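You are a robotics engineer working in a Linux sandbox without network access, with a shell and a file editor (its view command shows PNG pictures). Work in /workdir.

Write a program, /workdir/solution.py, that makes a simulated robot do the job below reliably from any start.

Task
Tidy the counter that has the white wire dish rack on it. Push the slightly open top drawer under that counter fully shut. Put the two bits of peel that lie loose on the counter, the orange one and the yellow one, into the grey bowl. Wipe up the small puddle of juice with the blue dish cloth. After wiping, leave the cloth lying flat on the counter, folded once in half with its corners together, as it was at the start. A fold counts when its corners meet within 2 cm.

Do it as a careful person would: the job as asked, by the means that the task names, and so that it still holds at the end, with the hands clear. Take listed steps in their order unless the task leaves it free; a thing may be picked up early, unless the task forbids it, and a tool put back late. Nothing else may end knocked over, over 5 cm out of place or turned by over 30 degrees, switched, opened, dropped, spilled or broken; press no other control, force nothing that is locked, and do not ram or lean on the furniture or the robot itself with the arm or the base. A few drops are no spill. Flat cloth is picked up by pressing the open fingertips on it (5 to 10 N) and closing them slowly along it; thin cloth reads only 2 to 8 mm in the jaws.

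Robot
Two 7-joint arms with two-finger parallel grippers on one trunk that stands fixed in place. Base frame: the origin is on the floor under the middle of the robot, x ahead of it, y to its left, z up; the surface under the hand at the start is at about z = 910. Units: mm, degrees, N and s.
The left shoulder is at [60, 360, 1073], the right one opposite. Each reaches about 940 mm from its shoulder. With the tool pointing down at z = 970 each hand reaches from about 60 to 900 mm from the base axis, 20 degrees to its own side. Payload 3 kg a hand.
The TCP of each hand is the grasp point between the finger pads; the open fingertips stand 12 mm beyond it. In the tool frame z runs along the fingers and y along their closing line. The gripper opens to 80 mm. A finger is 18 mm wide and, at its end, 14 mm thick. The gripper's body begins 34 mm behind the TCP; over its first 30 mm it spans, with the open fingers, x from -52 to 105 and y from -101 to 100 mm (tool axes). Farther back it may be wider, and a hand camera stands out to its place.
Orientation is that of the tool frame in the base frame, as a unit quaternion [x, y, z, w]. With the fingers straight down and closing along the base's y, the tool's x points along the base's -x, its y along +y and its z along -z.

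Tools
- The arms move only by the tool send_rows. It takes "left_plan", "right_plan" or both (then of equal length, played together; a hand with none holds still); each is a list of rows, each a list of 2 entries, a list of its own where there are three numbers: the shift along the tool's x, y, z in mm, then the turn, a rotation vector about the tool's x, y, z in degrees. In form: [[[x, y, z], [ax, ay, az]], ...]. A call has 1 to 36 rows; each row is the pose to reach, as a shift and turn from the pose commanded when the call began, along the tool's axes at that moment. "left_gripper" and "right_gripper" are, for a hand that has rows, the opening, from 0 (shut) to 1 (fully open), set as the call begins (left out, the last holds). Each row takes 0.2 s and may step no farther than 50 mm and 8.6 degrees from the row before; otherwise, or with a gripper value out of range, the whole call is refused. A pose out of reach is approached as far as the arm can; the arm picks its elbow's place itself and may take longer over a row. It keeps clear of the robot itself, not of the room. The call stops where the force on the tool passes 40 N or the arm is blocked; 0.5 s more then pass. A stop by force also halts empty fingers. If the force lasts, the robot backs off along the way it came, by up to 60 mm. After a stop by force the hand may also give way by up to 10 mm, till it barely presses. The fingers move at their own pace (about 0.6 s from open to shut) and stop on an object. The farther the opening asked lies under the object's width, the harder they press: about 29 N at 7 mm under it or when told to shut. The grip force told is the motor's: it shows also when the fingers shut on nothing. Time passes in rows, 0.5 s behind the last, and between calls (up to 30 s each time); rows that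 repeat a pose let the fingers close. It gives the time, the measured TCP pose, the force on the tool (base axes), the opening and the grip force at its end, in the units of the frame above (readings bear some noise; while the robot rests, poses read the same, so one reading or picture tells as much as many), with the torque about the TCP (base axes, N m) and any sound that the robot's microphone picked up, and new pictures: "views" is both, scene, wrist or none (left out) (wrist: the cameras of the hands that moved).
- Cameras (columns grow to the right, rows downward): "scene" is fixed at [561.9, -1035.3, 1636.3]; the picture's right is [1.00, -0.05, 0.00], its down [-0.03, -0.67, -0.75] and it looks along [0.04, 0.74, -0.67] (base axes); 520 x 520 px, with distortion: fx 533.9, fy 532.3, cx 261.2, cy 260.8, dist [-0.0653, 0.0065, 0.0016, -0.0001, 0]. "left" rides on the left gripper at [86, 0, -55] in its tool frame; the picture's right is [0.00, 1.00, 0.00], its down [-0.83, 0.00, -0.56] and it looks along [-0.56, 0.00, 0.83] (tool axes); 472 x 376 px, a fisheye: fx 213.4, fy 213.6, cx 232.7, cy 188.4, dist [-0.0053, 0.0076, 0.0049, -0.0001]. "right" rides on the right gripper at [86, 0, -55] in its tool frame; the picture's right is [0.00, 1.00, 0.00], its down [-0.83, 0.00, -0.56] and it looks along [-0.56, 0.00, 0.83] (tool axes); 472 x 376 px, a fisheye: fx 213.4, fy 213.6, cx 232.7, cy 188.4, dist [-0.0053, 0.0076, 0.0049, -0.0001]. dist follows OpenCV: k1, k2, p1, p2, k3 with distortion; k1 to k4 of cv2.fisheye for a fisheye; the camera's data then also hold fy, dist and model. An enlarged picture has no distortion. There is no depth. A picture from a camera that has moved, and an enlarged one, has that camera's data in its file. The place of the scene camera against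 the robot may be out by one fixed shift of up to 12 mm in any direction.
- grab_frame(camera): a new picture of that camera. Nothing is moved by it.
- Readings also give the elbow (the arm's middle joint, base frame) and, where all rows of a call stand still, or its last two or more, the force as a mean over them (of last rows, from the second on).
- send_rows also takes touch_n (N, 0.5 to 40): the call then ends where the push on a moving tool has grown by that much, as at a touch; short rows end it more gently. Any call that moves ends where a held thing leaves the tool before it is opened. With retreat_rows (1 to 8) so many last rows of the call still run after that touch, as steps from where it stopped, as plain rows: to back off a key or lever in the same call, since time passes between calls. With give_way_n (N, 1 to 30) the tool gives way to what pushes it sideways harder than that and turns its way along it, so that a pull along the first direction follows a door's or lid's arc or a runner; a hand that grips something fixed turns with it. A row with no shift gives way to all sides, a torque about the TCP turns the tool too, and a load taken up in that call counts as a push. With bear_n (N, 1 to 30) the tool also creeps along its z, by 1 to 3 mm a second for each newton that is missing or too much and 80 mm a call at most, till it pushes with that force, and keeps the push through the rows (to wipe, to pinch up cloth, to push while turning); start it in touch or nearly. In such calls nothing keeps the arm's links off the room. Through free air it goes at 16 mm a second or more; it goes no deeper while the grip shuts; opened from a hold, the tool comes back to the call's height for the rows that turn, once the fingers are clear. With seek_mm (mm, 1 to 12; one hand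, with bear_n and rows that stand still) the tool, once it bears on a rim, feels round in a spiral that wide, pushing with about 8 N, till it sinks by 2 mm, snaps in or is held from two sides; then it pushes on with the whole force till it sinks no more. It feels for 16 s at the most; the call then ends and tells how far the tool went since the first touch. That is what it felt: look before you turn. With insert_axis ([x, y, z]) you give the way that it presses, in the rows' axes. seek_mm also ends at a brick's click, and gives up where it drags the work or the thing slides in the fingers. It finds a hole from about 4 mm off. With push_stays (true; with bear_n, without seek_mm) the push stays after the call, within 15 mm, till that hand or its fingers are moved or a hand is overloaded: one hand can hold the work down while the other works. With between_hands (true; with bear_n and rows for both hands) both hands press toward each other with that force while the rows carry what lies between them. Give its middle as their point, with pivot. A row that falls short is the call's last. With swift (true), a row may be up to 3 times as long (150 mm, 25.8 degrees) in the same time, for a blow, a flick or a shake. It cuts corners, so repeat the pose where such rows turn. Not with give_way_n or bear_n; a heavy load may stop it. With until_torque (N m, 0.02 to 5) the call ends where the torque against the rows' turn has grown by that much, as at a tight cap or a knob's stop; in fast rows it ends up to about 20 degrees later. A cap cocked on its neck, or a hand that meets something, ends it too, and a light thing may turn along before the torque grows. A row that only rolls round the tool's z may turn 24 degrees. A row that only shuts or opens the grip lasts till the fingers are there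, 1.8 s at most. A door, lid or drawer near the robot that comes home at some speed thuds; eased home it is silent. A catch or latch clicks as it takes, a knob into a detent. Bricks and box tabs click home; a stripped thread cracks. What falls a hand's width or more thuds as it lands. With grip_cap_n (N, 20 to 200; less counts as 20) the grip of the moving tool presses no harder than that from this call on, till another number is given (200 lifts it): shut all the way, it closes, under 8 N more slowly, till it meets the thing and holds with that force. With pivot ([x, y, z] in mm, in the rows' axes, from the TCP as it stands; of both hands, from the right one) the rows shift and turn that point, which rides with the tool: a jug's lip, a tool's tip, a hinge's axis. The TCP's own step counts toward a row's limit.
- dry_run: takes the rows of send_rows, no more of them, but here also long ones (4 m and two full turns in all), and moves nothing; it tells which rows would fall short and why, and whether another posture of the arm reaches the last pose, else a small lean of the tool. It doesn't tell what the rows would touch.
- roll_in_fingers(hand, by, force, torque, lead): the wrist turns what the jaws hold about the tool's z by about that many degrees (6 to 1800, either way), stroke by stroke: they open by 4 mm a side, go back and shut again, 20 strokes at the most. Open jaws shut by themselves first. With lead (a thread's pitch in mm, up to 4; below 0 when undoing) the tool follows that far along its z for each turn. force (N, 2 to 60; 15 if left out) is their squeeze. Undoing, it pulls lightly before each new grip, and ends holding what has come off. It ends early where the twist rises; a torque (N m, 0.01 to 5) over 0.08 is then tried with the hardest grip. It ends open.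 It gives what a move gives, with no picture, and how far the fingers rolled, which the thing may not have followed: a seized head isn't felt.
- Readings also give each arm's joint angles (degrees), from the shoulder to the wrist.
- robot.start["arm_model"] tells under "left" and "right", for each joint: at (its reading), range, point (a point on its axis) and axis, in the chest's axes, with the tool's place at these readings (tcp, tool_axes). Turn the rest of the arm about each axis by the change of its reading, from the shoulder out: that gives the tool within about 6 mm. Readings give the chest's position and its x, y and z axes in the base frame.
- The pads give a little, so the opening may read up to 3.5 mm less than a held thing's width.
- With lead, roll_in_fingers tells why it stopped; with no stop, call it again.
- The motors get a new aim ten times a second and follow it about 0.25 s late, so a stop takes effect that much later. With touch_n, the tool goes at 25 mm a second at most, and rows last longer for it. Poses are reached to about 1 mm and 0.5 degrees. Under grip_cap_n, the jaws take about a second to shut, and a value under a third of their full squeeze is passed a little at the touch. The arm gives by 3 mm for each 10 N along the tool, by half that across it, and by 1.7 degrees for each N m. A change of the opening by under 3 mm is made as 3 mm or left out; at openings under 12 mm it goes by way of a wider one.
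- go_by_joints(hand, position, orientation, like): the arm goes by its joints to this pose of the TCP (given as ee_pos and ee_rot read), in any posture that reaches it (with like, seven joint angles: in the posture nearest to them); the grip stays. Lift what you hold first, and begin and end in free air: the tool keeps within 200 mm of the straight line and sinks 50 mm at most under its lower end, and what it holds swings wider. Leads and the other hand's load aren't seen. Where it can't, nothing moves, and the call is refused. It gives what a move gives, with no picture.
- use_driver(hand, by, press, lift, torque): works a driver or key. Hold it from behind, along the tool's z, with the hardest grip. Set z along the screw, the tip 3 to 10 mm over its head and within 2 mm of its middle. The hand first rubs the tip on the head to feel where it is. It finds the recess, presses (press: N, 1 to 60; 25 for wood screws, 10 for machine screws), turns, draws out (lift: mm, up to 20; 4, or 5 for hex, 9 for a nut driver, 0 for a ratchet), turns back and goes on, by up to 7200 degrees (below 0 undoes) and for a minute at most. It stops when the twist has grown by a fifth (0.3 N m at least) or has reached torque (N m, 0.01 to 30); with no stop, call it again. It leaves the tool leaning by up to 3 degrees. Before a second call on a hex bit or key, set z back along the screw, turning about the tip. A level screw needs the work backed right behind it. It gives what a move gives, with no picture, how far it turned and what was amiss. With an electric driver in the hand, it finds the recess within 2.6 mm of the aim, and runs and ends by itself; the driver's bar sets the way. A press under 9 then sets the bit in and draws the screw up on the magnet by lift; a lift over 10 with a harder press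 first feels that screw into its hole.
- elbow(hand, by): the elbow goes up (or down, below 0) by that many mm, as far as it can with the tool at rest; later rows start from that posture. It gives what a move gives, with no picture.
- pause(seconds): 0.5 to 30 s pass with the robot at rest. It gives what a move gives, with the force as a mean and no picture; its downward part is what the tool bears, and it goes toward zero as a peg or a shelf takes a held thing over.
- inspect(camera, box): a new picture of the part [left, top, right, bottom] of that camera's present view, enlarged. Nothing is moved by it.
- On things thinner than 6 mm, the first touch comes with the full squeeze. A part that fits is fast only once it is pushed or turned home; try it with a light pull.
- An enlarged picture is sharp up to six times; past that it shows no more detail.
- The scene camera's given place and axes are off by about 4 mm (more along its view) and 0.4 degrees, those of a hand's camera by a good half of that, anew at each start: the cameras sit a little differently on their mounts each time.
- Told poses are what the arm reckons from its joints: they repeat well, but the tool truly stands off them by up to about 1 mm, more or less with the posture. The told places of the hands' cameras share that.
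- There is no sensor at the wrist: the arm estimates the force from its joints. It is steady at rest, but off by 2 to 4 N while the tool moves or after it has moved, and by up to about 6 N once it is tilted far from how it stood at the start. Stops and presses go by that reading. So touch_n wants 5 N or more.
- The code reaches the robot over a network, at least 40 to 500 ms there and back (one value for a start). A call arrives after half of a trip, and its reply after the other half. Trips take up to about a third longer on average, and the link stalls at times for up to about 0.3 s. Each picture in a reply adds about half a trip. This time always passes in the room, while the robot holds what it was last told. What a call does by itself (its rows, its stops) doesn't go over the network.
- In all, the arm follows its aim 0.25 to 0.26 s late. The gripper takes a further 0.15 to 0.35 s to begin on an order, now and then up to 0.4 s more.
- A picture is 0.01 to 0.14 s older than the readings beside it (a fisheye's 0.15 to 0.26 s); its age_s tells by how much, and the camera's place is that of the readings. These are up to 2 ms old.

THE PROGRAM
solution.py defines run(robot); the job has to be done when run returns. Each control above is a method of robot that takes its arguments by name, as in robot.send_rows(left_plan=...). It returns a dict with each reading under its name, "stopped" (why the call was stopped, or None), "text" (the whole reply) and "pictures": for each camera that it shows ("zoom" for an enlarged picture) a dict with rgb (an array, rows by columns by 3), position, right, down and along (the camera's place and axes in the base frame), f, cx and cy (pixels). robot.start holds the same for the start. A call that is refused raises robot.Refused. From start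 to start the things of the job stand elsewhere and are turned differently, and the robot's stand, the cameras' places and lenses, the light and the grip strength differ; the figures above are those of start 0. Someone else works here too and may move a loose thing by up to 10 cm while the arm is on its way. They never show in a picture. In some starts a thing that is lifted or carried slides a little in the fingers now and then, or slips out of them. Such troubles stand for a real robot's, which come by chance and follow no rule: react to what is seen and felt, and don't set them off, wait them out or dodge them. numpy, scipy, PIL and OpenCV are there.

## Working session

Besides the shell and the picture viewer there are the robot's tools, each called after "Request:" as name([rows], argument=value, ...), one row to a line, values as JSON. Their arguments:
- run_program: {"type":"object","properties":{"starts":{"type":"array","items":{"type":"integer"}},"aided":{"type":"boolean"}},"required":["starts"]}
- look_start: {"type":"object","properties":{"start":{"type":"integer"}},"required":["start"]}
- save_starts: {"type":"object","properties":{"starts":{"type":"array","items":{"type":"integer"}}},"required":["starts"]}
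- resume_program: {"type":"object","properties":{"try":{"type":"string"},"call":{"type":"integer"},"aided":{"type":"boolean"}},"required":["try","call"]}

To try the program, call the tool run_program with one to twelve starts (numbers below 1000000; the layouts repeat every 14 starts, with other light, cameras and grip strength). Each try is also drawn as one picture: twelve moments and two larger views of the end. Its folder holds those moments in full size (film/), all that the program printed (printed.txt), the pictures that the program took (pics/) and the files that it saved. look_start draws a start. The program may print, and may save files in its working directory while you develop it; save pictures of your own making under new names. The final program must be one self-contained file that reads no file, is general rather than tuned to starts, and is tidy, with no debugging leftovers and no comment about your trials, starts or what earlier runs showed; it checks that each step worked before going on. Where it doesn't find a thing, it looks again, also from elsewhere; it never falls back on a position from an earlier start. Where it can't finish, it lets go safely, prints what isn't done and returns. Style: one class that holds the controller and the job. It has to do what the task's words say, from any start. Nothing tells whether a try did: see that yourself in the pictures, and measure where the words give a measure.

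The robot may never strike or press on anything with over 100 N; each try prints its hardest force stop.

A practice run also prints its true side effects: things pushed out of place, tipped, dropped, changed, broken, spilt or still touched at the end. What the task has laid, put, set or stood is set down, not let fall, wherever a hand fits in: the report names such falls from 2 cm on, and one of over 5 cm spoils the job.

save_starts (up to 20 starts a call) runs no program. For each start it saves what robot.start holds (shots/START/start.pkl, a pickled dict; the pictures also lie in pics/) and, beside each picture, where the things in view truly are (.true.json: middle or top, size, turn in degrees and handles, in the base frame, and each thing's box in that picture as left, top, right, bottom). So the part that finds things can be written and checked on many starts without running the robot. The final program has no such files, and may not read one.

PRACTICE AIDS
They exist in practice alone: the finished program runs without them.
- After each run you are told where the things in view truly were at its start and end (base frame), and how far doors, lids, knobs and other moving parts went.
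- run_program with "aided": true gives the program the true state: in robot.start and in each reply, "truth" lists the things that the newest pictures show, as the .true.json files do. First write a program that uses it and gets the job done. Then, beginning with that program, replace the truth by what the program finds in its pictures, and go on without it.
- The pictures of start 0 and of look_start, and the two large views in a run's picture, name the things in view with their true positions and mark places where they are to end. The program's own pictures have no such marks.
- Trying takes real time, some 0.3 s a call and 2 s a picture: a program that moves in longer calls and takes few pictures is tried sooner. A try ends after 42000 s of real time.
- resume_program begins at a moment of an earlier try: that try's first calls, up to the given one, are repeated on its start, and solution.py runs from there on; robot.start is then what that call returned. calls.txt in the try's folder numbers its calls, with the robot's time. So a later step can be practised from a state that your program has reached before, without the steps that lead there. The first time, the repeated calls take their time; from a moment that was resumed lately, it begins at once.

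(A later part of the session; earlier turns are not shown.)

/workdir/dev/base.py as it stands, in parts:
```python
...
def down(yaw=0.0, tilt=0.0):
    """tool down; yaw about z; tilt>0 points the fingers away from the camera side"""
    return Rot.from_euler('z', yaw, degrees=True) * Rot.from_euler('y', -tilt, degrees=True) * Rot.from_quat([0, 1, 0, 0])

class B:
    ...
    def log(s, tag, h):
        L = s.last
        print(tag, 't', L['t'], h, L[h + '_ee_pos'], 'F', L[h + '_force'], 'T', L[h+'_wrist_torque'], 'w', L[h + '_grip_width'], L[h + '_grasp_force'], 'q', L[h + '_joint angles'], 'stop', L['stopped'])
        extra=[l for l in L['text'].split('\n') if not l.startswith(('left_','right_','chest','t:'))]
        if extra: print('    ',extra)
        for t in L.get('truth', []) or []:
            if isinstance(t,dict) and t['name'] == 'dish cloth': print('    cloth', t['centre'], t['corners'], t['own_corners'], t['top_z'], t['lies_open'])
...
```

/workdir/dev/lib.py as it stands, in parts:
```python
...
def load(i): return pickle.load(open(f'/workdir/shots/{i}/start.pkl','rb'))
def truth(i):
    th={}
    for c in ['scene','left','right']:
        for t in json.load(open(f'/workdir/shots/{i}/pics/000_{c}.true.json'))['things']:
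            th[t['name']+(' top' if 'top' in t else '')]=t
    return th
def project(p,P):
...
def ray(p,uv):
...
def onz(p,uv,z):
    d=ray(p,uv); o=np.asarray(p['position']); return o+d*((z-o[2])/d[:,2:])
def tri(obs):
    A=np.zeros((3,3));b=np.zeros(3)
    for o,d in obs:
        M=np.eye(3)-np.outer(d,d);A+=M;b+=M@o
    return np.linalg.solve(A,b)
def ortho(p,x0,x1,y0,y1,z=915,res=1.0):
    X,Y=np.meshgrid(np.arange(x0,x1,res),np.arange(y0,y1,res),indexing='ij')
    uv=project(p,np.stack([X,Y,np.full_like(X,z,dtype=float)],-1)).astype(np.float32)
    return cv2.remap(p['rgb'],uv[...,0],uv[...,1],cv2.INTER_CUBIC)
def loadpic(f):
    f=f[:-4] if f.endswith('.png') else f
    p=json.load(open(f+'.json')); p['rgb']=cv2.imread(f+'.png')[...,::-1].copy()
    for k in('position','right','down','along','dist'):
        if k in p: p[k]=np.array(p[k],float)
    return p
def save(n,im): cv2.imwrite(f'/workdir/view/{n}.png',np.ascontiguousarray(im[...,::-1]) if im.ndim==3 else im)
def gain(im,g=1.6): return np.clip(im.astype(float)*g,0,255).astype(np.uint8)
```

```bash
cd /workdir; ls -R runs/003_start0; cat runs/003_start0/calls.txt | cut -c1-200; head -c 6000 runs/003_start0/printed.txt
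```

```text
runs/003_start0:
calls.txt
film
film.png
pics
printed.txt
solution.py

runs/003_start0/film:
00_0s.png
01_2s.png
02_7s.png
03_7s.png
04_12s.png
05_14s.png
06_16s.png
07_19s.png
08_24s.png
09_24s.png
10_26s.png
11_26s.png

runs/003_start0/pics:
000_left.json
000_left.png
000_right.json
000_right.png
000_scene.json
000_scene.png
001_left.json
001_left.png
001_scene.json
001_scene.png
002_zoom.json
002_zoom.png
003_left.json
003_left.png
003_scene.json
003_scene.png
004_left.json
004_left.png
007_left.json
007_left.png
007_scene.json
007_scene.png
008_left.json
008_left.png
008_scene.json
008_scene.png
009_left.json
009_left.png
009_scene.json
009_scene.png
010_left.json
010_left.png
010_scene.json
010_scene.png
011_left.json
011_left.png
011_scene.json
011_scene.png
1 1.8 s send_rows
2 2.6 s inspect
3 6.8 s send_rows
4 10.0 s send_rows
5 12.2 s send_rows
6 14.1 s send_rows
7 16.4 s send_rows
8 19.0 s send_rows
9 23.7 s send_rows
10 25.6 s send_rows
['stopped', 'text', 't', 'left_ee_pos', 'left_ee_rot', 'left_force', 'left_wrist_torque', 'left_grip_width', 'left_grasp_force', 'left_joint angles', 'left_elbow', 'right_ee_pos', 'right_ee_rot', 'right_force', 'right_wrist_torque', 'right_grip_width', 'right_grasp_force', 'right_joint angles', 'right_elbow', 'chest position', 'chest axes', 'truth', 'pictures', 'arm_model'] ['Refused', 'start']
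go t 1.8 left [699.6, 119.7, 1050.1] F [-0.6, 0.7, -1.2] T [0.04, 0.05, -0.06] w 80.0 0.0 q [13.8, 25.3, 8.3, 86.9, -3.9, 68.2, 22.8] stop None
     ["left joints allow a turn about the tool's z of: [250.0, -100.0]"]
    cloth [710.0, 151.0, 921.0] [[600.0, 96.0, 918.0], [821.0, 95.0, 918.0], [819.0, 204.0, 918.0], [599.0, 206.0, 918.0]] [[599.0, 206.0, 918.0], [599.0, 202.0, 925.0], [819.0, 200.0, 924.0], [819.0, 204.0, 918.0]] 927.0 0.52
t: 1.8
left_ee_pos: [699.6, 119.7, 1050.1]
left_ee_rot: [0.0, 1.0, 0.001, 0.0]
left_force: [-0.6, 0.7, -1.2]
left_wrist_torque: [0.04, 0.05, -0.06]
left_grip_width: 80.0
left_grasp_force: 0.0
left_joint angles: [13.8, 25.3, 8.3, 86.9, -3.9, 68.2, 22.8]
left_elbow: [260.1, 297.9, 1323.9]
right_ee_pos: [563.4, -231.4, 1210.1]
right_ee_rot: [-0.001, 1.0, 0.0, 0.0]
right_force: [-1.2, -0.7, 0.4]
right_wrist_torque: [0.08, -0.18, 0.05]
right_grip_width: 80.0
right_grasp_force: 0.1
right_joint angles: [8.3, -7.7, 5.6, 106.9, 0.8, 80.8, 13.7]
right_elbow: [98.0, -346.0, 1397.0]
left joints allow a turn about the tool's z of: [250.0, -100.0]
chest position: [-0.2, 0.2, 1073.0]
chest axes: [[1.0, 0.0, 0.0002], [0.0, 1.0, -0.0001], [-0.0002, 0.0001, 1.0]]
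['stopped', 'text', 't', 'left_ee_pos', 'left_ee_rot', 'left_force', 'left_wrist_torque', 'left_grip_width', 'left_grasp_force', 'left_joint angles', 'left_elbow', 'right_ee_pos', 'right_ee_rot', 'right_force', 'right_wrist_torque', 'right_grip_width', 'right_grasp_force', 'right_joint angles', 'right_elbow', "left joints allow a turn about the tool's z of", 'chest position', 'chest axes', 'truth', 'pictures'] [{'name': 'towel cabinet top drawer', 'centre': [763.0, 126.0, 761.0], 'handles': [[537.0, 126.0, 778.0]], 'moves': 'slides', 'axis': [-1.0, 0.0, 0.0], 'now': 60.0, 'shut_open': [0.0, 400.0]}, {'name': 'orange peel', 'centre': [683.0, -196.0, 922.0], 'size': [42.0, 28.0, 14.0], 'yaw': -168.0, 'tilt': 0, 'foot_top_z': [915.0, 929.0]}, {'name': 'scrap bowl', 'top': [656.0, -346.0, 920.0], 'size': [56.0, 56.0], 'yaw': 24.0}, {'name': 'lemon rind', 'centre': [630.0, -122.0, 922.0], 'size': [42.0, 28.0, 14.0], 'yaw': 179.0, 'tilt': 0, 'foot_top_z': [915.0, 929.0]}, {'name': 'dish cloth', 'centre': [710.0, 151.0, 921.0], 'corners': [[600.0, 96.0, 918.0], [821.0, 95.0, 918.0], [819.0, 204.0, 918.0], [599.0, 206.0, 918.0]], 'top_z': 927.0, 'own_corners': [[599.0, 206.0, 918.0], [599.0, 202.0, 925.0], [819.0, 200.0, 924.0], [819.0, 204.0, 918.0]], 'lies_open': 0.52}, {'name': 'sink counter', 'top': [895.0, -165.0, 915.0], 'size': [970.0, 530.0], 'yaw': -90.0}, {'name': 'scrap bowl', 'centre': [656.0, -346.0, 938.0], 'size': [130.0, 124.0, 46.0], 'yaw': 24.0, 'tilt': 0, 'foot_top_z': [915.0, 961.0]}, {'name': 'dish rack', 'centre': [990.0, 60.0, 978.0], 'size': [420.0, 320.0, 125.0], 'yaw': -90.0, 'tilt': 0, 'foot_top_z': [915.0, 1040.0]}, {'name': 'potato peel', 'centre': [656.0, -346.0, 927.0], 'size': [42.0, 28.0, 14.0], 'yaw': 24.0, 'tilt': 0, 'foot_top_z': [920.0, 934.0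]}, {'name': 'mug', 'centre': [704.0, -570.0, 963.0], 'size': [119.0, 80.0, 95.0], 'yaw': -150.0, 'tilt': 0, 'foot_top_z': [915.0, 1010.0], 'handles': [[658.0, -596.0, 969.0]]}]
1.48 times; it has an f, cx and cy of its own {'position': array([ 614.5,  119.1, 1104.5]), 'right': array([ 5.e-04,  1.e+00, -2.e-04]), 'down': array([ 8.273e-01, -3.000e-04,  5.618e-01]), 'along': array([ 5.618e-01, -4.000e-04, -8.273e-01]), 'f': 316.8, 'cx': 267.8, 'cy': 257.1, 'age_s': 0.227, 'rgb': (472, 472, 3)}
go t 6.8 left [705.1, 125.2, 955.1] F [-1.5, -0.5, -1.5] T [0.03, -0.12, -0.04] w 80.0 0.0 q [4.0, 32.1, 19.2, 92.3, -11.7, 57.6, -63.2] stop None
     ["left joints allow a turn about the tool's z of: [160.0, -200.0]"]
    cloth [710.0, 151.0, 921.0] [[600.0, 96.0, 918.0], [821.0, 95.0, 918.0], [819.0, 204.0, 918.0], [599.0, 206.0, 918.0]] [[599.0, 206.0, 918.0], [599.0, 202.0, 925.0], [819.0, 200.0, 924.0], [819.0, 204.0, 918.0]] 927.0 0.52
touch t 10.0 left [705.4, 125.4, 934.4] F [-1.6, -0.9, 0.5] T [0.21, -0.1, -0.08] w 79.8 0.0 q [4.2, 33.6, 18.9, 93.1, -12.3, 55.4, -62.8] stop stopped in row 9 (left hand): the force on the tool changed by as much as was asked; the commanded pose now lies on the row's line, as far along as the tool got
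     ["left joints allow a turn about the tool's z of: [160.0, -210.0]", "stopped in row 9 (left hand): the force on the tool changed by as much as was asked; the commanded pose now lies on the row's line, as far along as the tool got"]
    cloth [710.0, 150.0, 920.0] [[601.0, 96.0, 919.0], [821.0, 95.0, 918.0], [819.0, 204.0, 918.0], [599.0, 206.0, 918.0]] [[599.0, 206.0, 918.0], [600.0, 201.0, 925.0], [819.0, 199.0, 924.0], [819.0, 204.0, 918.0]] 927.0 0.52
bear t 12.2 left [705.3, 125.5, 933.8] F [0.5, -1.2, 3.7] T [0.26, -0.01, -0.1] w 79.8 0.1 q [4.2, 33.6, 18.8, 93.2, -12.4, 55.1, -62.8] stop None
     ["left joints allow a turn about the tool's z of: [160.0, -210.0]"]
    cloth [710.0, 150.0, 920.0] [[601.0, 96.0, 919.0], [821.0, 95.0, 918.0], [819.0, 204.0, 918.0], [599.0, 205.0, 918.0]] [[599.0, 205.0, 918.0], [600.0, 201.0, 925.0], [819.0, 199.0, 924.0], [819.0, 204.0, 918.0]] 927.0 0.51
go t 14.1 left [706.0, 76.0, 933.2] F [0.0, 1.0, 4.6] T [0.14, 0.18, -0.02] w 79.8 0.1 q [8.5, 37.2, 19.0, 87.4, -13.3, 57.5, -58.7] stop None
     ["left joints allow a turn about the tool's z of: [170.0, -190.0]"]
    cloth [711.0, 101.0, 920.0] [[602.0, 46.0, 919.0], [822.0, 45.0, 918.0], [820.0, 155.0, 918.0], [600.0, 156.0, 918.0]] [[600.0, 156.0, 918.0], [600.0, 152.0, 925.0], [820.0, 150.0, 924.0], [820.0, 155.0, 918.0]] 927.0 0.
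```

View /workdir/runs/003_start0/film.png

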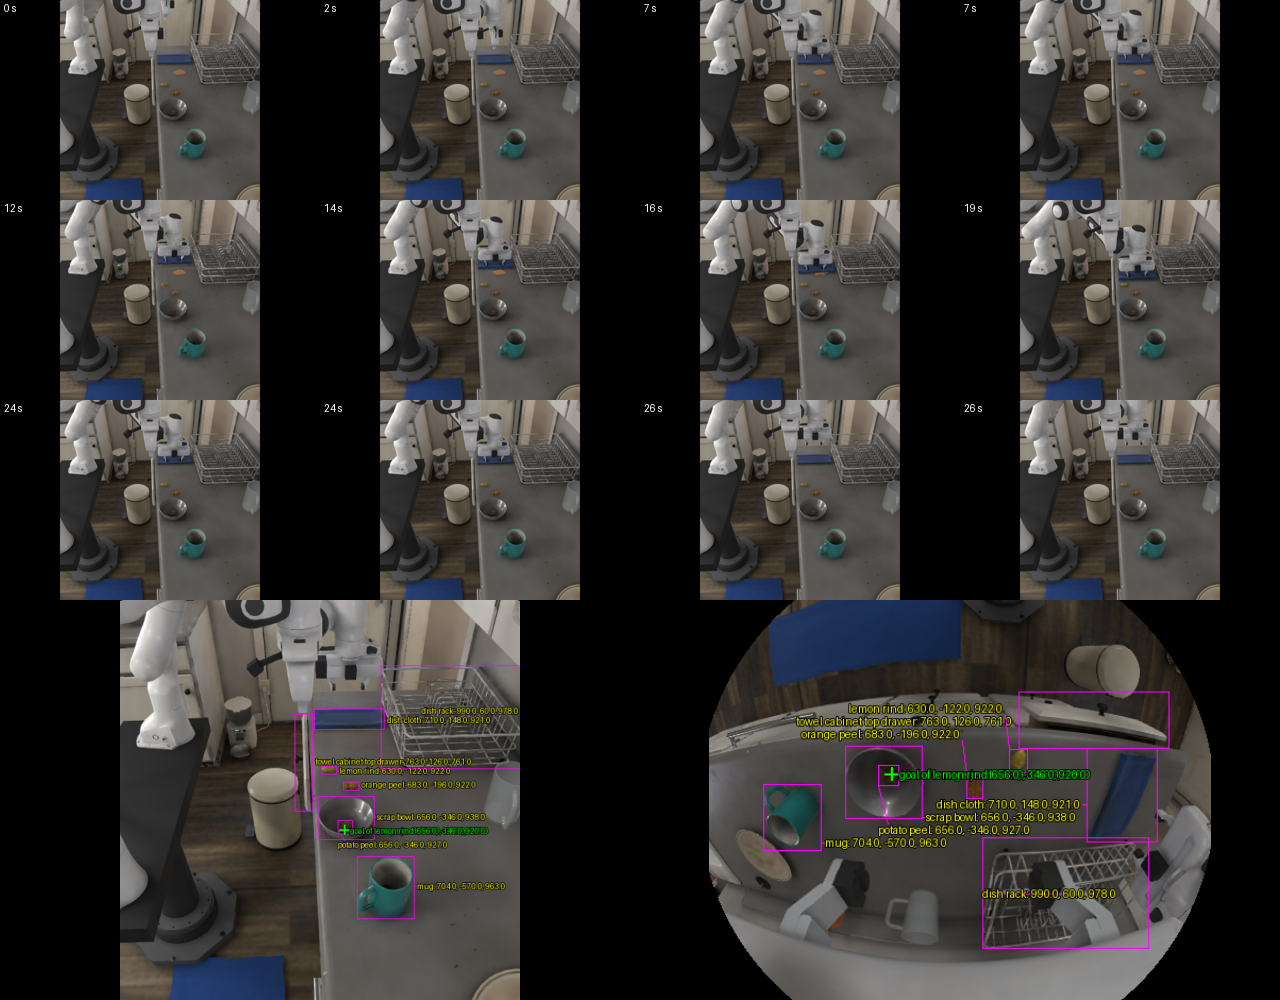

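```bash
cd /workdir; python3 - <<'E'
import sys; sys.path.insert(0,'/workdir/dev')
from lib import *
d='runs/003_start0/pics/'
a=[loadpic(d+n)['rgb'] for n in('001_left','003_left','008_left','011_left')]
z=loadpic(d+'002_zoom')['rgb']
b=[loadpic(d+n)['rgb'] for n in('003_scene','009_scene','011_scene')]
top=np.hstack(a); bot=np.hstack(b); bot=np.pad(bot,((0,0),(0,top.shape[1]-bot.shape[1]),(0,0)))
save('o',gain(np.vstack([top,bot]),1.4))
E
ls -l --time-style=full-iso runs/003_start0 runs/003_start0/pics | cut -c30- | head -60
```

```text
86 1970-01-01 00:00:00.000000000 +0000 calls.txt
96 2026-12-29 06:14:21.434588301 +0000 film
39 1970-01-01 00:00:00.000000000 +0000 film.png
96 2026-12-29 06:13:51.491335072 +0000 pics
77 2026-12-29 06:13:51.510589644 +0000 printed.txt
13 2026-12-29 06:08:16.532249397 +0000 solution.py



69 1970-01-01 00:00:00.000000000 +0000 000_left.json
98 1970-01-01 00:00:00.000000000 +0000 000_left.png
71 1970-01-01 00:00:00.000000000 +0000 000_right.json
38 1970-01-01 00:00:00.000000000 +0000 000_right.png
76 1970-01-01 00:00:00.000000000 +0000 000_scene.json
54 1970-01-01 00:00:00.000000000 +0000 000_scene.png
66 1970-01-01 00:00:00.000000000 +0000 001_left.json
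35 1970-01-01 00:00:00.000000000 +0000 001_left.png
76 1970-01-01 00:00:00.000000000 +0000 001_scene.json
87 1970-01-01 00:00:00.000000000 +0000 001_scene.png
95 1970-01-01 00:00:00.000000000 +0000 002_zoom.json
55 1970-01-01 00:00:00.000000000 +0000 002_zoom.png
72 1970-01-01 00:00:00.000000000 +0000 003_left.json
08 1970-01-01 00:00:00.000000000 +0000 003_left.png
76 1970-01-01 00:00:00.000000000 +0000 003_scene.json
41 1970-01-01 00:00:00.000000000 +0000 003_scene.png
72 1970-01-01 00:00:00.000000000 +0000 004_left.json
70 1970-01-01 00:00:00.000000000 +0000 004_left.png
69 1970-01-01 00:00:00.000000000 +0000 007_left.json
13 1970-01-01 00:00:00.000000000 +0000 007_left.png
76 1970-01-01 00:00:00.000000000 +0000 007_scene.json
96 1970-01-01 00:00:00.000000000 +0000 007_scene.png
69 1970-01-01 00:00:00.000000000 +0000 008_left.json
84 1970-01-01 00:00:00.000000000 +0000 008_left.png
76 1970-01-01 00:00:00.000000000 +0000 008_scene.json
65 1970-01-01 00:00:00.000000000 +0000 008_scene.png
68 1970-01-01 00:00:00.000000000 +0000 009_left.json
37 1970-01-01 00:00:00.000000000 +0000 009_left.png
76 1970-01-01 00:00:00.000000000 +0000 009_scene.json
86 1970-01-01 00:00:00.000000000 +0000 009_scene.png
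72 1970-01-01 00:00:00.000000000 +0000 010_left.json
58 1970-01-01 00:00:00.000000000 +0000 010_left.png
76 1970-01-01 00:00:00.000000000 +0000 010_scene.json
75 1970-01-01 00:00:00.000000000 +0000 010_scene.png
73 1970-01-01 00:00:00.000000000 +0000 011_left.json
26 1970-01-01 00:00:00.000000000 +0000 011_left.png
76 1970-01-01 00:00:00.000000000 +0000 011_scene.json
39 1970-01-01 00:00:00.000000000 +0000 011_scene.png
```

View /workdir/view/o.png

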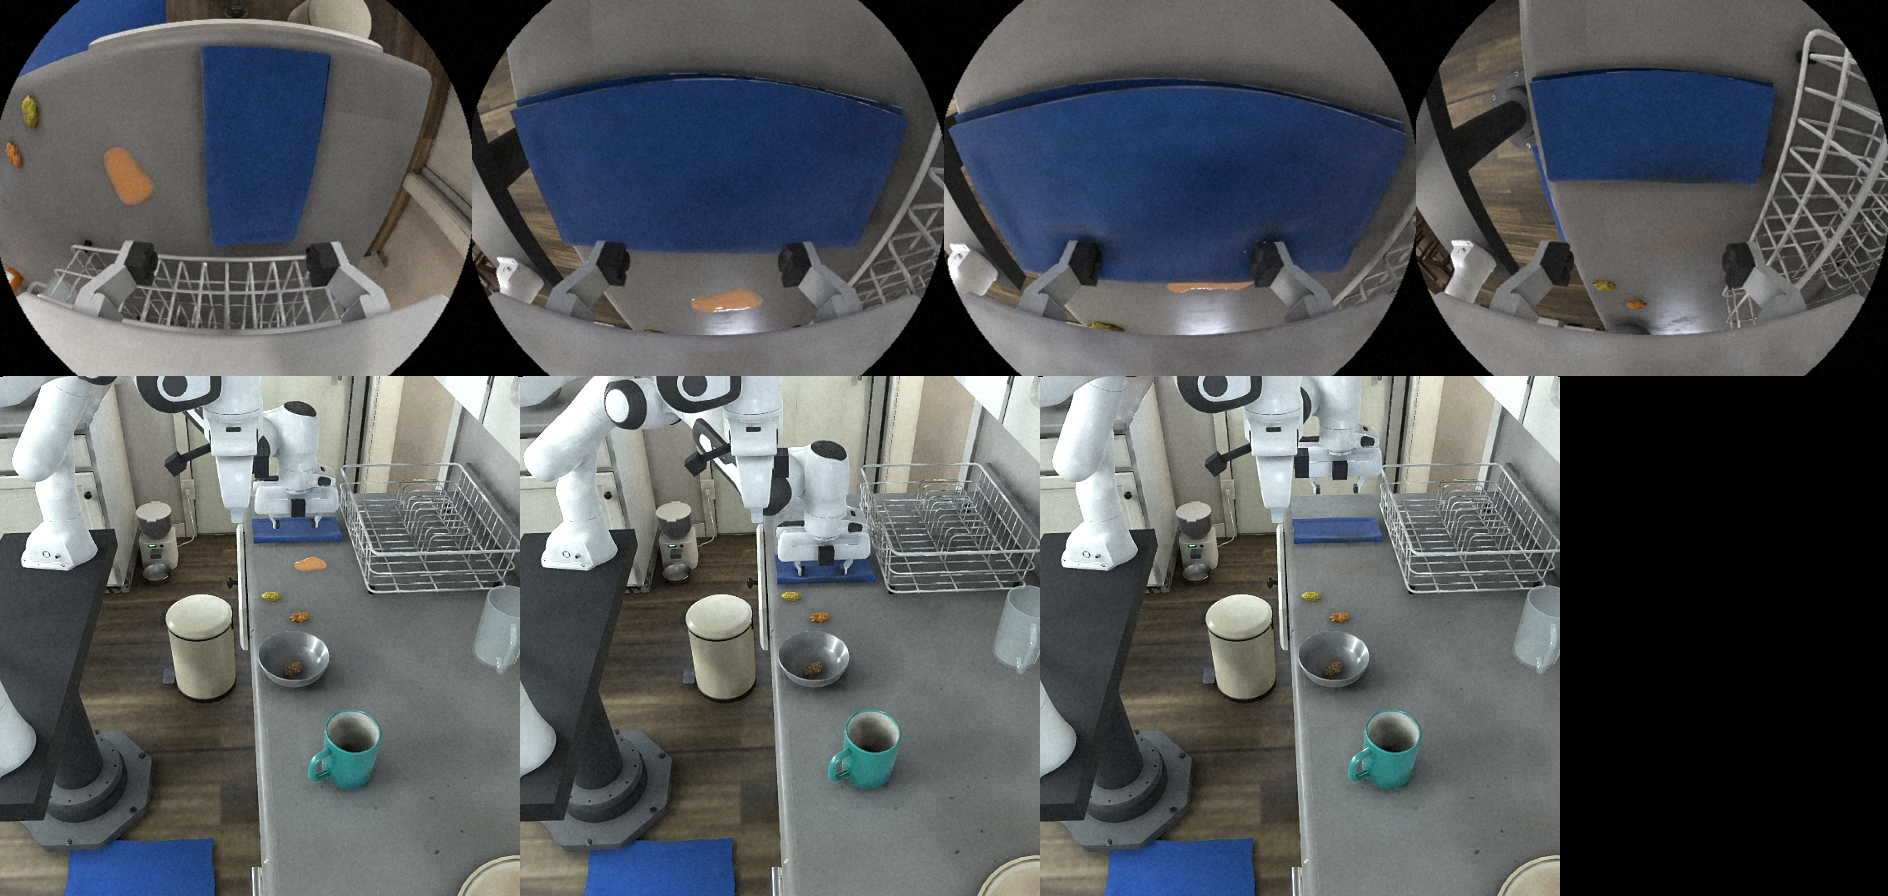

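```bash
cd /workdir; cat >> dev/lib.py <<'E'
def chroma(o,g=6,s=2):
    f=cv2.GaussianBlur(o.astype(np.float32),(0,0),s)+2
    l=np.log(f); a=l[...,0]-l[...,2]; a-=np.median(a)
    return cv2.applyColorMap(np.clip(128+a*128*g,0,255).astype(np.uint8),cv2.COLORMAP_JET)[...,::-1]
E
python3 - <<'E'
import sys; sys.path.insert(0,'/workdir/dev')
from lib import *
d='runs/003_start0/pics/'
r=[];r2=[]
for n in('000_scene','011_scene','001_left','011_left'):
    o=ortho(loadpic(d+n),600,830,-130,100,915,.5); r.append(gain(o)); r2.append(chroma(o,6,4))
    print(n,o[230:270,240:280].mean((0,1)),o[60:100,240:280].mean((0,1)),o[380:420,240:280].mean((0,1)))
save('o',np.vstack([np.hstack(r),np.hstack(r2)]))
E
```

```text
000_scene [96.85125  87.204375 73.940625] [89.171875 92.71625  92.075   ] [77.879375 81.36     79.48875 ]
011_scene [84.623125 84.11     81.09375 ] [89.235    93.48625  92.650625] [79.105    81.594375 80.1875  ]
001_left [119.540625  80.758125  49.16375 ] [77.448125 75.708125 72.6125  ] [66.634375 65.338125 62.713125]
011_left [71.070625 66.9825   63.90375 ] [72.07375  70.19375  67.404375] [60.379375 58.193125 56.0625  ]
```

View /workdir/view/o.png

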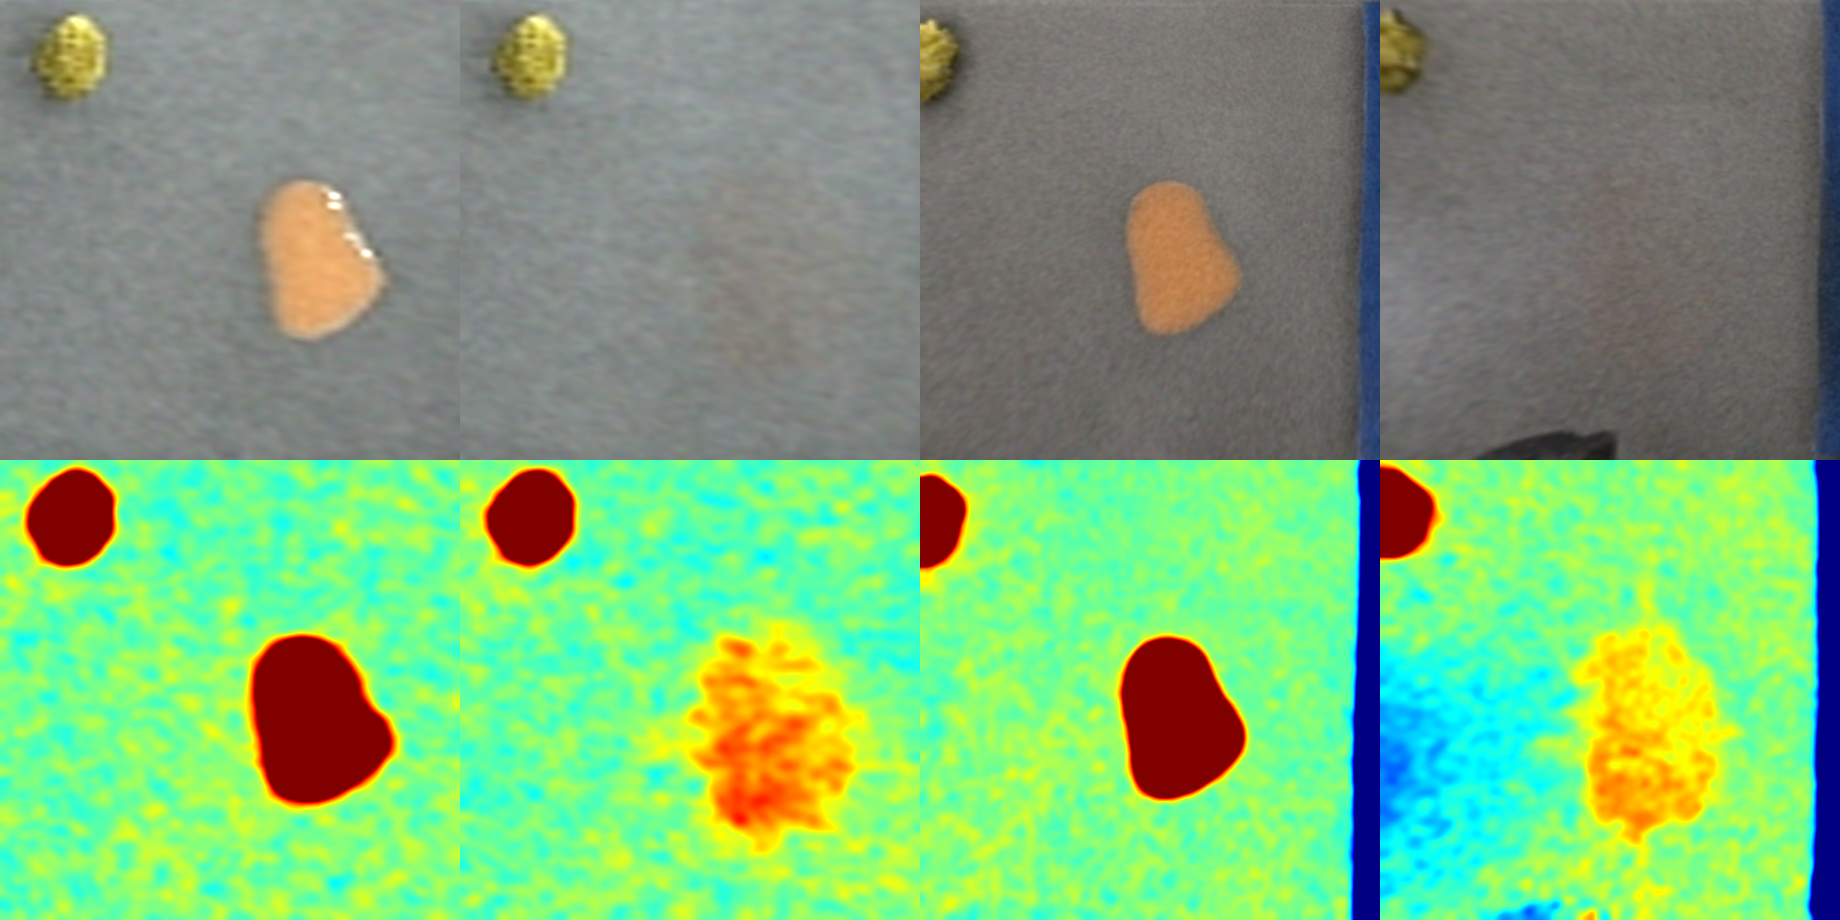

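```bash
cd /workdir; cat >> dev/lib.py <<'E'
def to0(i):
    """camera pictures of start i expressed in start 0's frame"""
    s=load(i); t=truth(i)['sink counter top']; a=np.radians(-90-t['yaw'])
    R=np.array([[np.cos(a),-np.sin(a),0],[np.sin(a),np.cos(a),0],[0,0,1]])
    out={}
    for c,p in s['pictures'].items():
        p=dict(p); p['position']=R@(p['position']-np.array(t['top']))+np.array([895,-165,915.])
        for k in('right','down','along'): p[k]=R@p[k]
        out[c]=p
    return out
def plane(p,o,u,v,nu,nv,res=1.):
    A,Bv=np.meshgrid(np.arange(0,nu,res),np.arange(0,nv,res))
    uv=project(p,np.array(o,float)+A[...,None]*np.array(u,float)+Bv[...,None]*np.array(v,float)).astype(np.float32)
    return cv2.remap(p['rgb'],uv[...,0],uv[...,1],cv2.INTER_CUBIC)
E
python3 - <<'E'
import sys; sys.path.insert(0,'/workdir/dev')
from lib import *
ims=[]
for i,c in((1,'scene'),(5,'scene'),(20,'scene'),(36,'scene'),(2,'scene'),(7,'scene')):
    p=to0(i)[c]; print(i,p['position'])
    im=gain(cv2.resize(p['rgb'],None,fx=1.2,fy=1.2),1.3)
    for x in range(0,520,50):
        cv2.putText(im,str(x),(int(x*1.2),10),0,.35,(255,255,0)); cv2.putText(im,str(x),(0,int(x*1.2)+4),0,.35,(255,255,0))
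    ims.append(im)
save('o',np.vstack([np.hstack(ims[:3]),np.hstack(ims[3:])]))
ims=[]
for i,c in((6,'left'),(7,'right'),(5,'left'),(20,'left'),(36,'scene'),(20,'scene')):
    p=to0(i)[c]; print(i,p['position'])
    im=gain(plane(p,[560,450,950],[0,-1,0],[0,0,-1],650,400),1.5)
    for y in range(450,-200,-50): cv2.putText(im,str(y),(450-y,10),0,.35,(255,255,0)); cv2.line(im,(450-y,0),(450-y,20),(255,255,0))
    for z in range(950,550,-50): cv2.putText(im,str(z),(10,950-z+4),0,.35,(255,255,0)); cv2.line(im,(0,950-z),(10,950-z),(255,255,0))
    ims.append(im)
save('o2',np.vstack([np.hstack(ims[:3]),np.hstack(ims[3:])]))
E
```

```text
1 [  360.4 -1611.3  2106.7]
5 [  319.6 -1678.4  1968.3]
20 [  388.42870196 -1384.05209077  1706.8       ]
36 [ -454.3 -1205.1  1957.2]
2 [  758.1 -1203.4  1994.9]
7 [ 823.   661.6 1710.8]
6 [ 298.131166    264.99163364 1336.2       ]
7 [ 351.7 -168.9 1233.4]
5 [ 440.7  289.9 1238.7]
20 [ 329.03173234  228.85847712 1290.8       ]
36 [ -454.3 -1205.1  1957.2]
20 [  388.42870196 -1384.05209077  1706.8       ]
```

View /workdir/view/o.png

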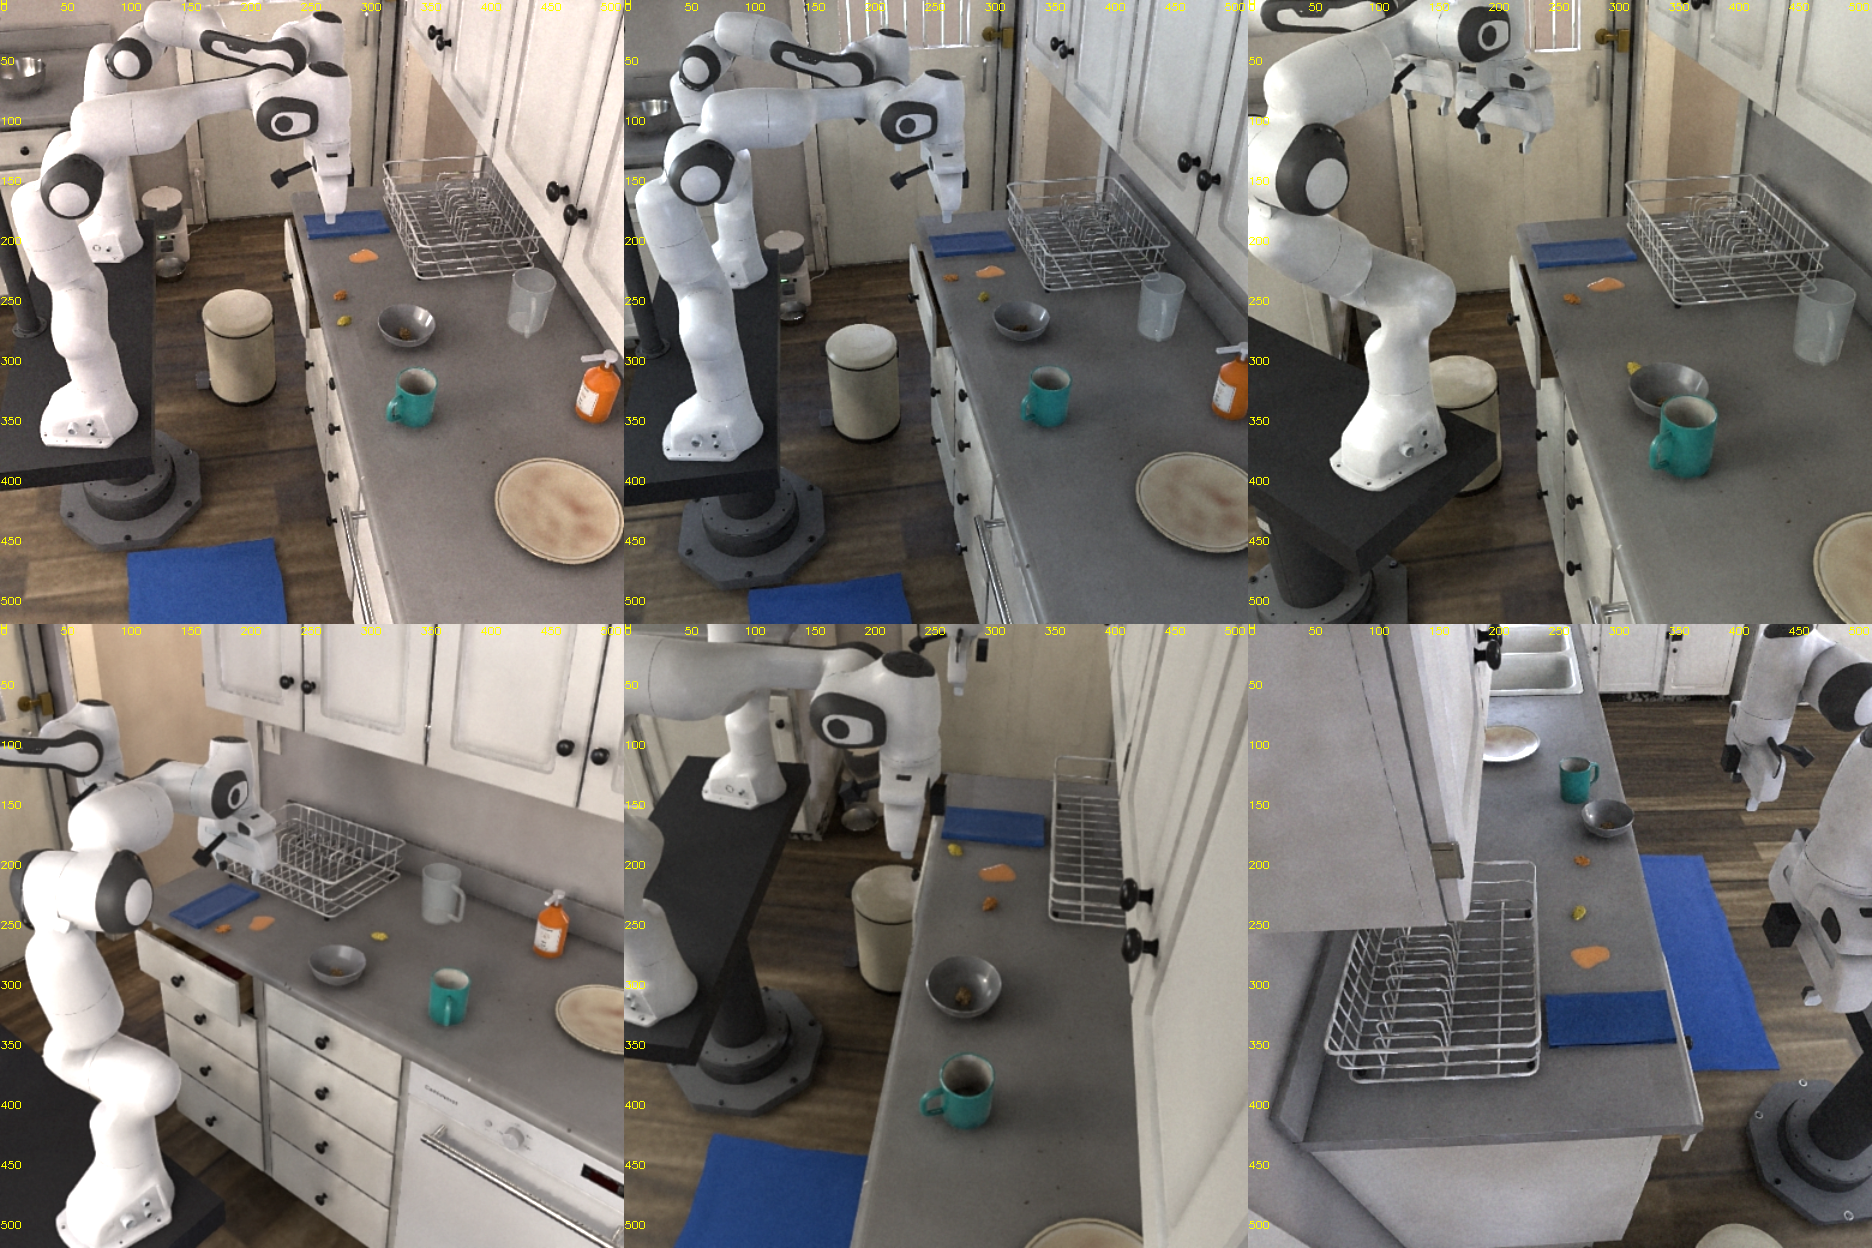

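View /workdir/view/o2.png

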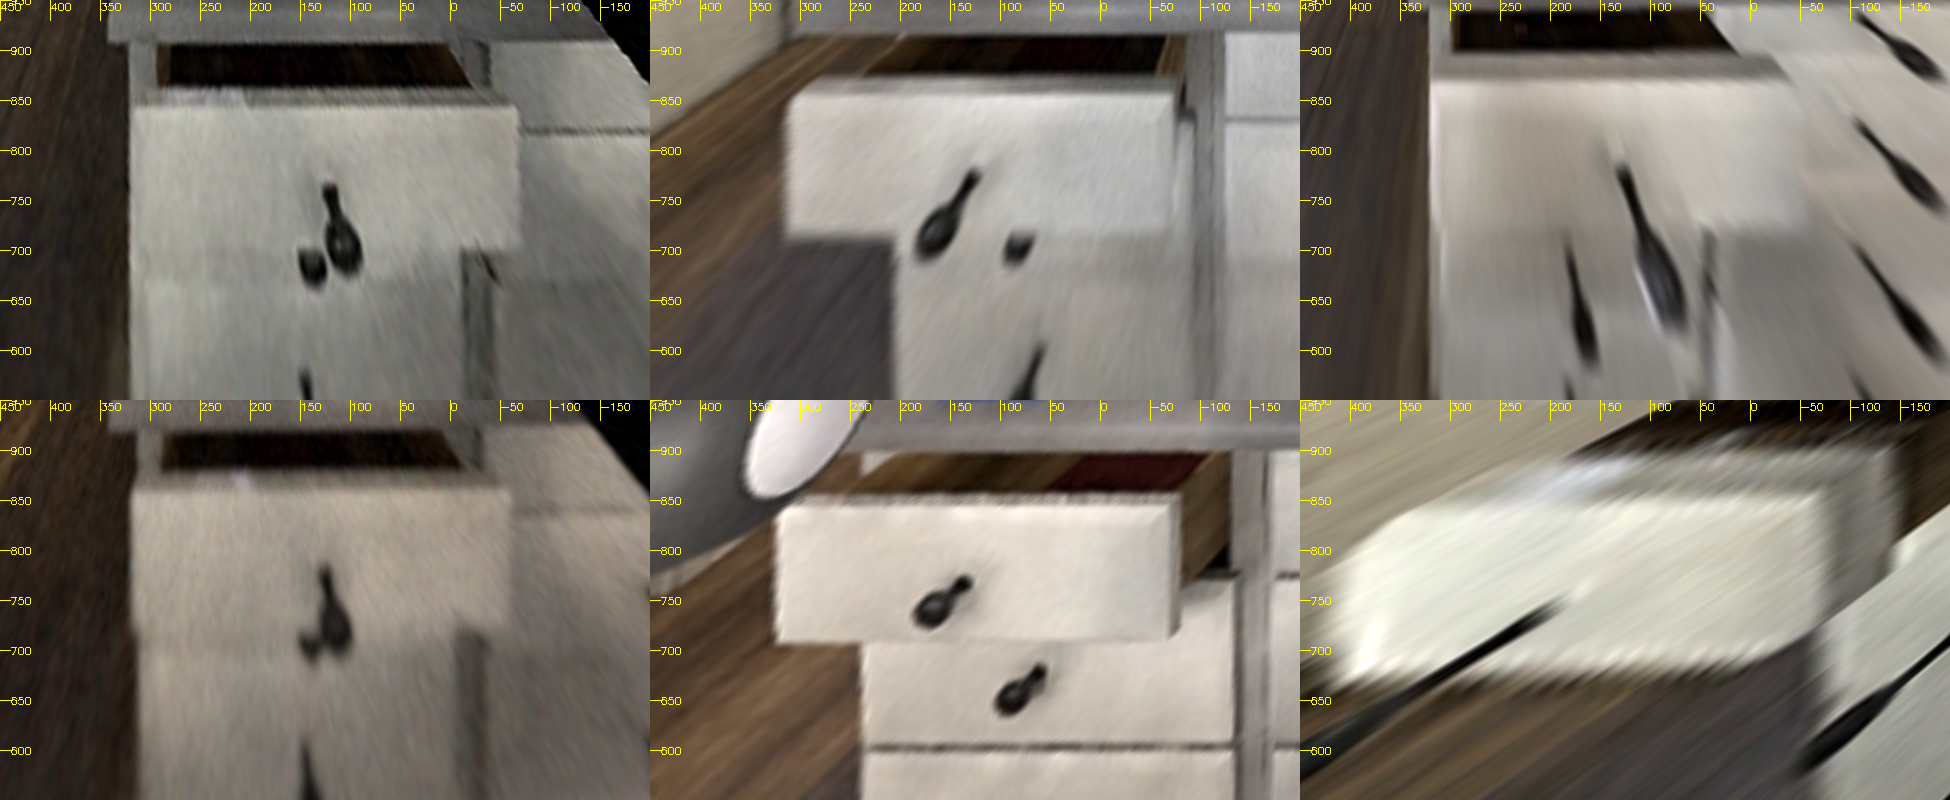

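```bash
cd /workdir; python3 - <<'E'
import sys; sys.path.insert(0,'/workdir/dev')
from lib import *
P={i:to0(i)['scene'] for i in (1,5,20,36,2,7)}
def T(*o): return tri([(P[i]['position'],ray(P[i],uv)[0]) for i,uv in o]).round()
print('knobs',T((1,(363,27)),(36,(239,48))),T((1,(370,35)),(36,(257,52))),T((1,(463,159)),(36,(471,103)),(2,(423,225))),T((1,(477,178)),(36,(500,110)),(2,(425,268))))
print('corner',T((36,(171,72)),(7,(184,246))))
print('hinge bottom',T((36,(355,119)),(1,(412,122)),(20,(441,95))))
print('jug top',T((36,(368,207)),(1,(444,234)),(20,(482,246))),'jug foot',onz(P[36],(368,243),915))
print('soap',T((36,(462,225)),(1,(503,298))))
print('rack corners top',T((36,(180,197)),(7,(243,338)),(1,(321,135))),T((36,(280,222)),(7,(238,199)),(1,(352,190))))
E
cat > dev/kin.py <<'E'
import numpy as np
from scipy.spatial.transform import Rotation as Rot
class Arm:
    def __init__(s,start,h):
        m=start['arm_model'][h]; s.at=np.array(m['at']); s.rng=np.array(m['range'])
        s.pt=np.array(m['point'])+np.array(start['chest position']); s.ax=np.array(m['axis']); s.ax/=np.linalg.norm(s.ax,axis=1,keepdims=True)
        s.tcp=np.array(m['tcp'])+np.array(start['chest position']); s.R=Rot.from_matrix(np.array(m['tool_axes']).T)
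    def fk(s,q):
        R=np.eye(3);t=np.zeros(3);P=[];A=[]
        for i in range(7):
            P.append(R@s.pt[i]+t);A.append(R@s.ax[i])
            Q=Rot.from_rotvec(s.ax[i]*np.radians(q[i]-s.at[i])).as_matrix()
            t=t+R@(s.pt[i]-Q@s.pt[i]);R=R@Q
        return R@s.tcp+t,Rot.from_matrix(R)*s.R,np.array(P),np.array(A)
    def ik(s,p,R,q,n=60):
        q=np.array(q,float)
        for _ in range(n):
            p0,R0,P,A=s.fk(q)
            e=np.r_[(p-p0)/300,(R*R0.inv()).as_rotvec()]
            if np.linalg.norm(e)<1e-3: break
            J=np.vstack([np.cross(A,p0-P).T/300,A.T])
            dq=J.T@np.linalg.solve(J@J.T+.003*np.eye(6),e*min(1,.3/np.linalg.norm(e)))
            q=np.clip(q+np.degrees(dq),s.rng[:,0]+3,s.rng[:,1]-3)
        return q,np.linalg.norm(e)
E
python3 - <<'E'
import sys; sys.path.insert(0,'/workdir/dev')
from lib import *; from kin import *; from base import down
s=load(0); a=Arm(s,'left')
print(a.fk([20.1, 49.3, 18.7, 66.4, -15.2, 66.4, -51.1])[0])
for h in('left','right'):
  a=Arm(s,h)
  for tilt in(30,45,60,75):
    for x in(500,610):
        q,e=a.ik(np.array([x,60,800.]),down(0,tilt),a.at); print(h,tilt,x,q.round(),round(e,3),a.fk(q)[2][[3,5]].round().tolist())
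print(down(0,45).as_matrix().round(2))
E
```

```text
knobs [ 889.   52. 1495.] [ 888.  -15. 1497.] [ 878. -653. 1496.] [ 876. -721. 1497.]
corner [ 881.  328. 1368.]
hinge bottom [ 902. -331. 1385.]
jug top [1051. -312. 1048.] jug foot [[1057.41991917 -328.05452258  915.        ]]
soap [1091. -598. 1075.]
rack corners top [ 823.  244. 1033.] [ 835. -135. 1058.]
[705.65391474 -43.85268047 933.60713543]
left 30 500 [  19.   26.   13.  130. -100.   20.  116.] 0.143 [[255.0, 275.0, 1321.0], [440.0, 133.0, 1004.0]]
left 30 610 [ 49.  38. -26. 119. -56.  -0.  89.] 0.0 [[252.0, 191.0, 1276.0], [505.0, 148.0, 978.0]]
left 45 500 [ -37.   69.   70.  139. -137.   76.  116.] 0.011 [[350.0, 483.0, 1160.0], [381.0, 139.0, 974.0]]
left 45 610 [ -25.   56.   57.  120. -129.   54.  116.] 0.009 [[350.0, 419.0, 1211.0], [491.0, 139.0, 974.0]]
left 60 500 [ -39.   80.   67.  143. -160.   92.  116.] 0.001 [[355.0, 499.0, 1094.0], [340.0, 139.0, 937.0]]
left 60 610 [ -33.   74.   65.  126. -154.   75.  116.] 0.001 [[362.0, 470.0, 1129.0], [450.0, 139.0, 937.0]]
left 75 500 [ -31.   75.   60.  144. -161.  101.  116.] 0.29 [[368.0, 461.0, 1117.0], [312.0, 134.0, 906.0]]
left 75 610 [ -30.   74.   60.  128. -161.   85.  116.] 0.225 [[368.0, 456.0, 1121.0], [422.0, 135.0, 902.0]]
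right 30 500 [ 38.  33.   5. 118. -77.  23. 113.] 0.0 [[246.0, -206.0, 1293.0], [427.0, -21.0, 997.0]]
right 30 610 [ 41.  42.  -5. 104. -57.  17.  90.] 0.0 [[271.0, -186.0, 1251.0], [507.0, -28.0, 980.0]]
right 45 500 [ -17.   74.   70.  124. -131.   81.  116.] 0.012 [[381.0, -378.0, 1132.0], [381.0, -19.0, 974.0]]
right 45 610 [  26.   43.   15.  103. -102.   33.  116.] 0.151 [[298.0, -220.0, 1248.0], [499.0, -12.0, 982.0]]
right 60 500 [ -18.   85.   70.  127. -154.   97.  116.] 0.001 [[386.0, -386.0, 1071.0], [340.0, -19.0, 937.0]]
right 60 610 [ -14.   76.   65.  111. -147.   78.  116.] 0.001 [[384.0, -364.0, 1113.0], [450.0, -19.0, 937.0]]
right 75 500 [-114.  -37.  161.  122. -112.   57.  116.] 0.871 [[188.0, -139.0, 1276.0], [379.0, -7.0, 960.0]]
right 75 610 [ -13.   81.   62.  113. -161.   89.  116.] 0.108 [[386.0, -359.0, 1086.0], [421.0, -16.0, 897.0]]
[[-0.71  0.    0.71]
 [ 0.    1.    0.  ]
 [-0.71  0.   -0.71]]
```

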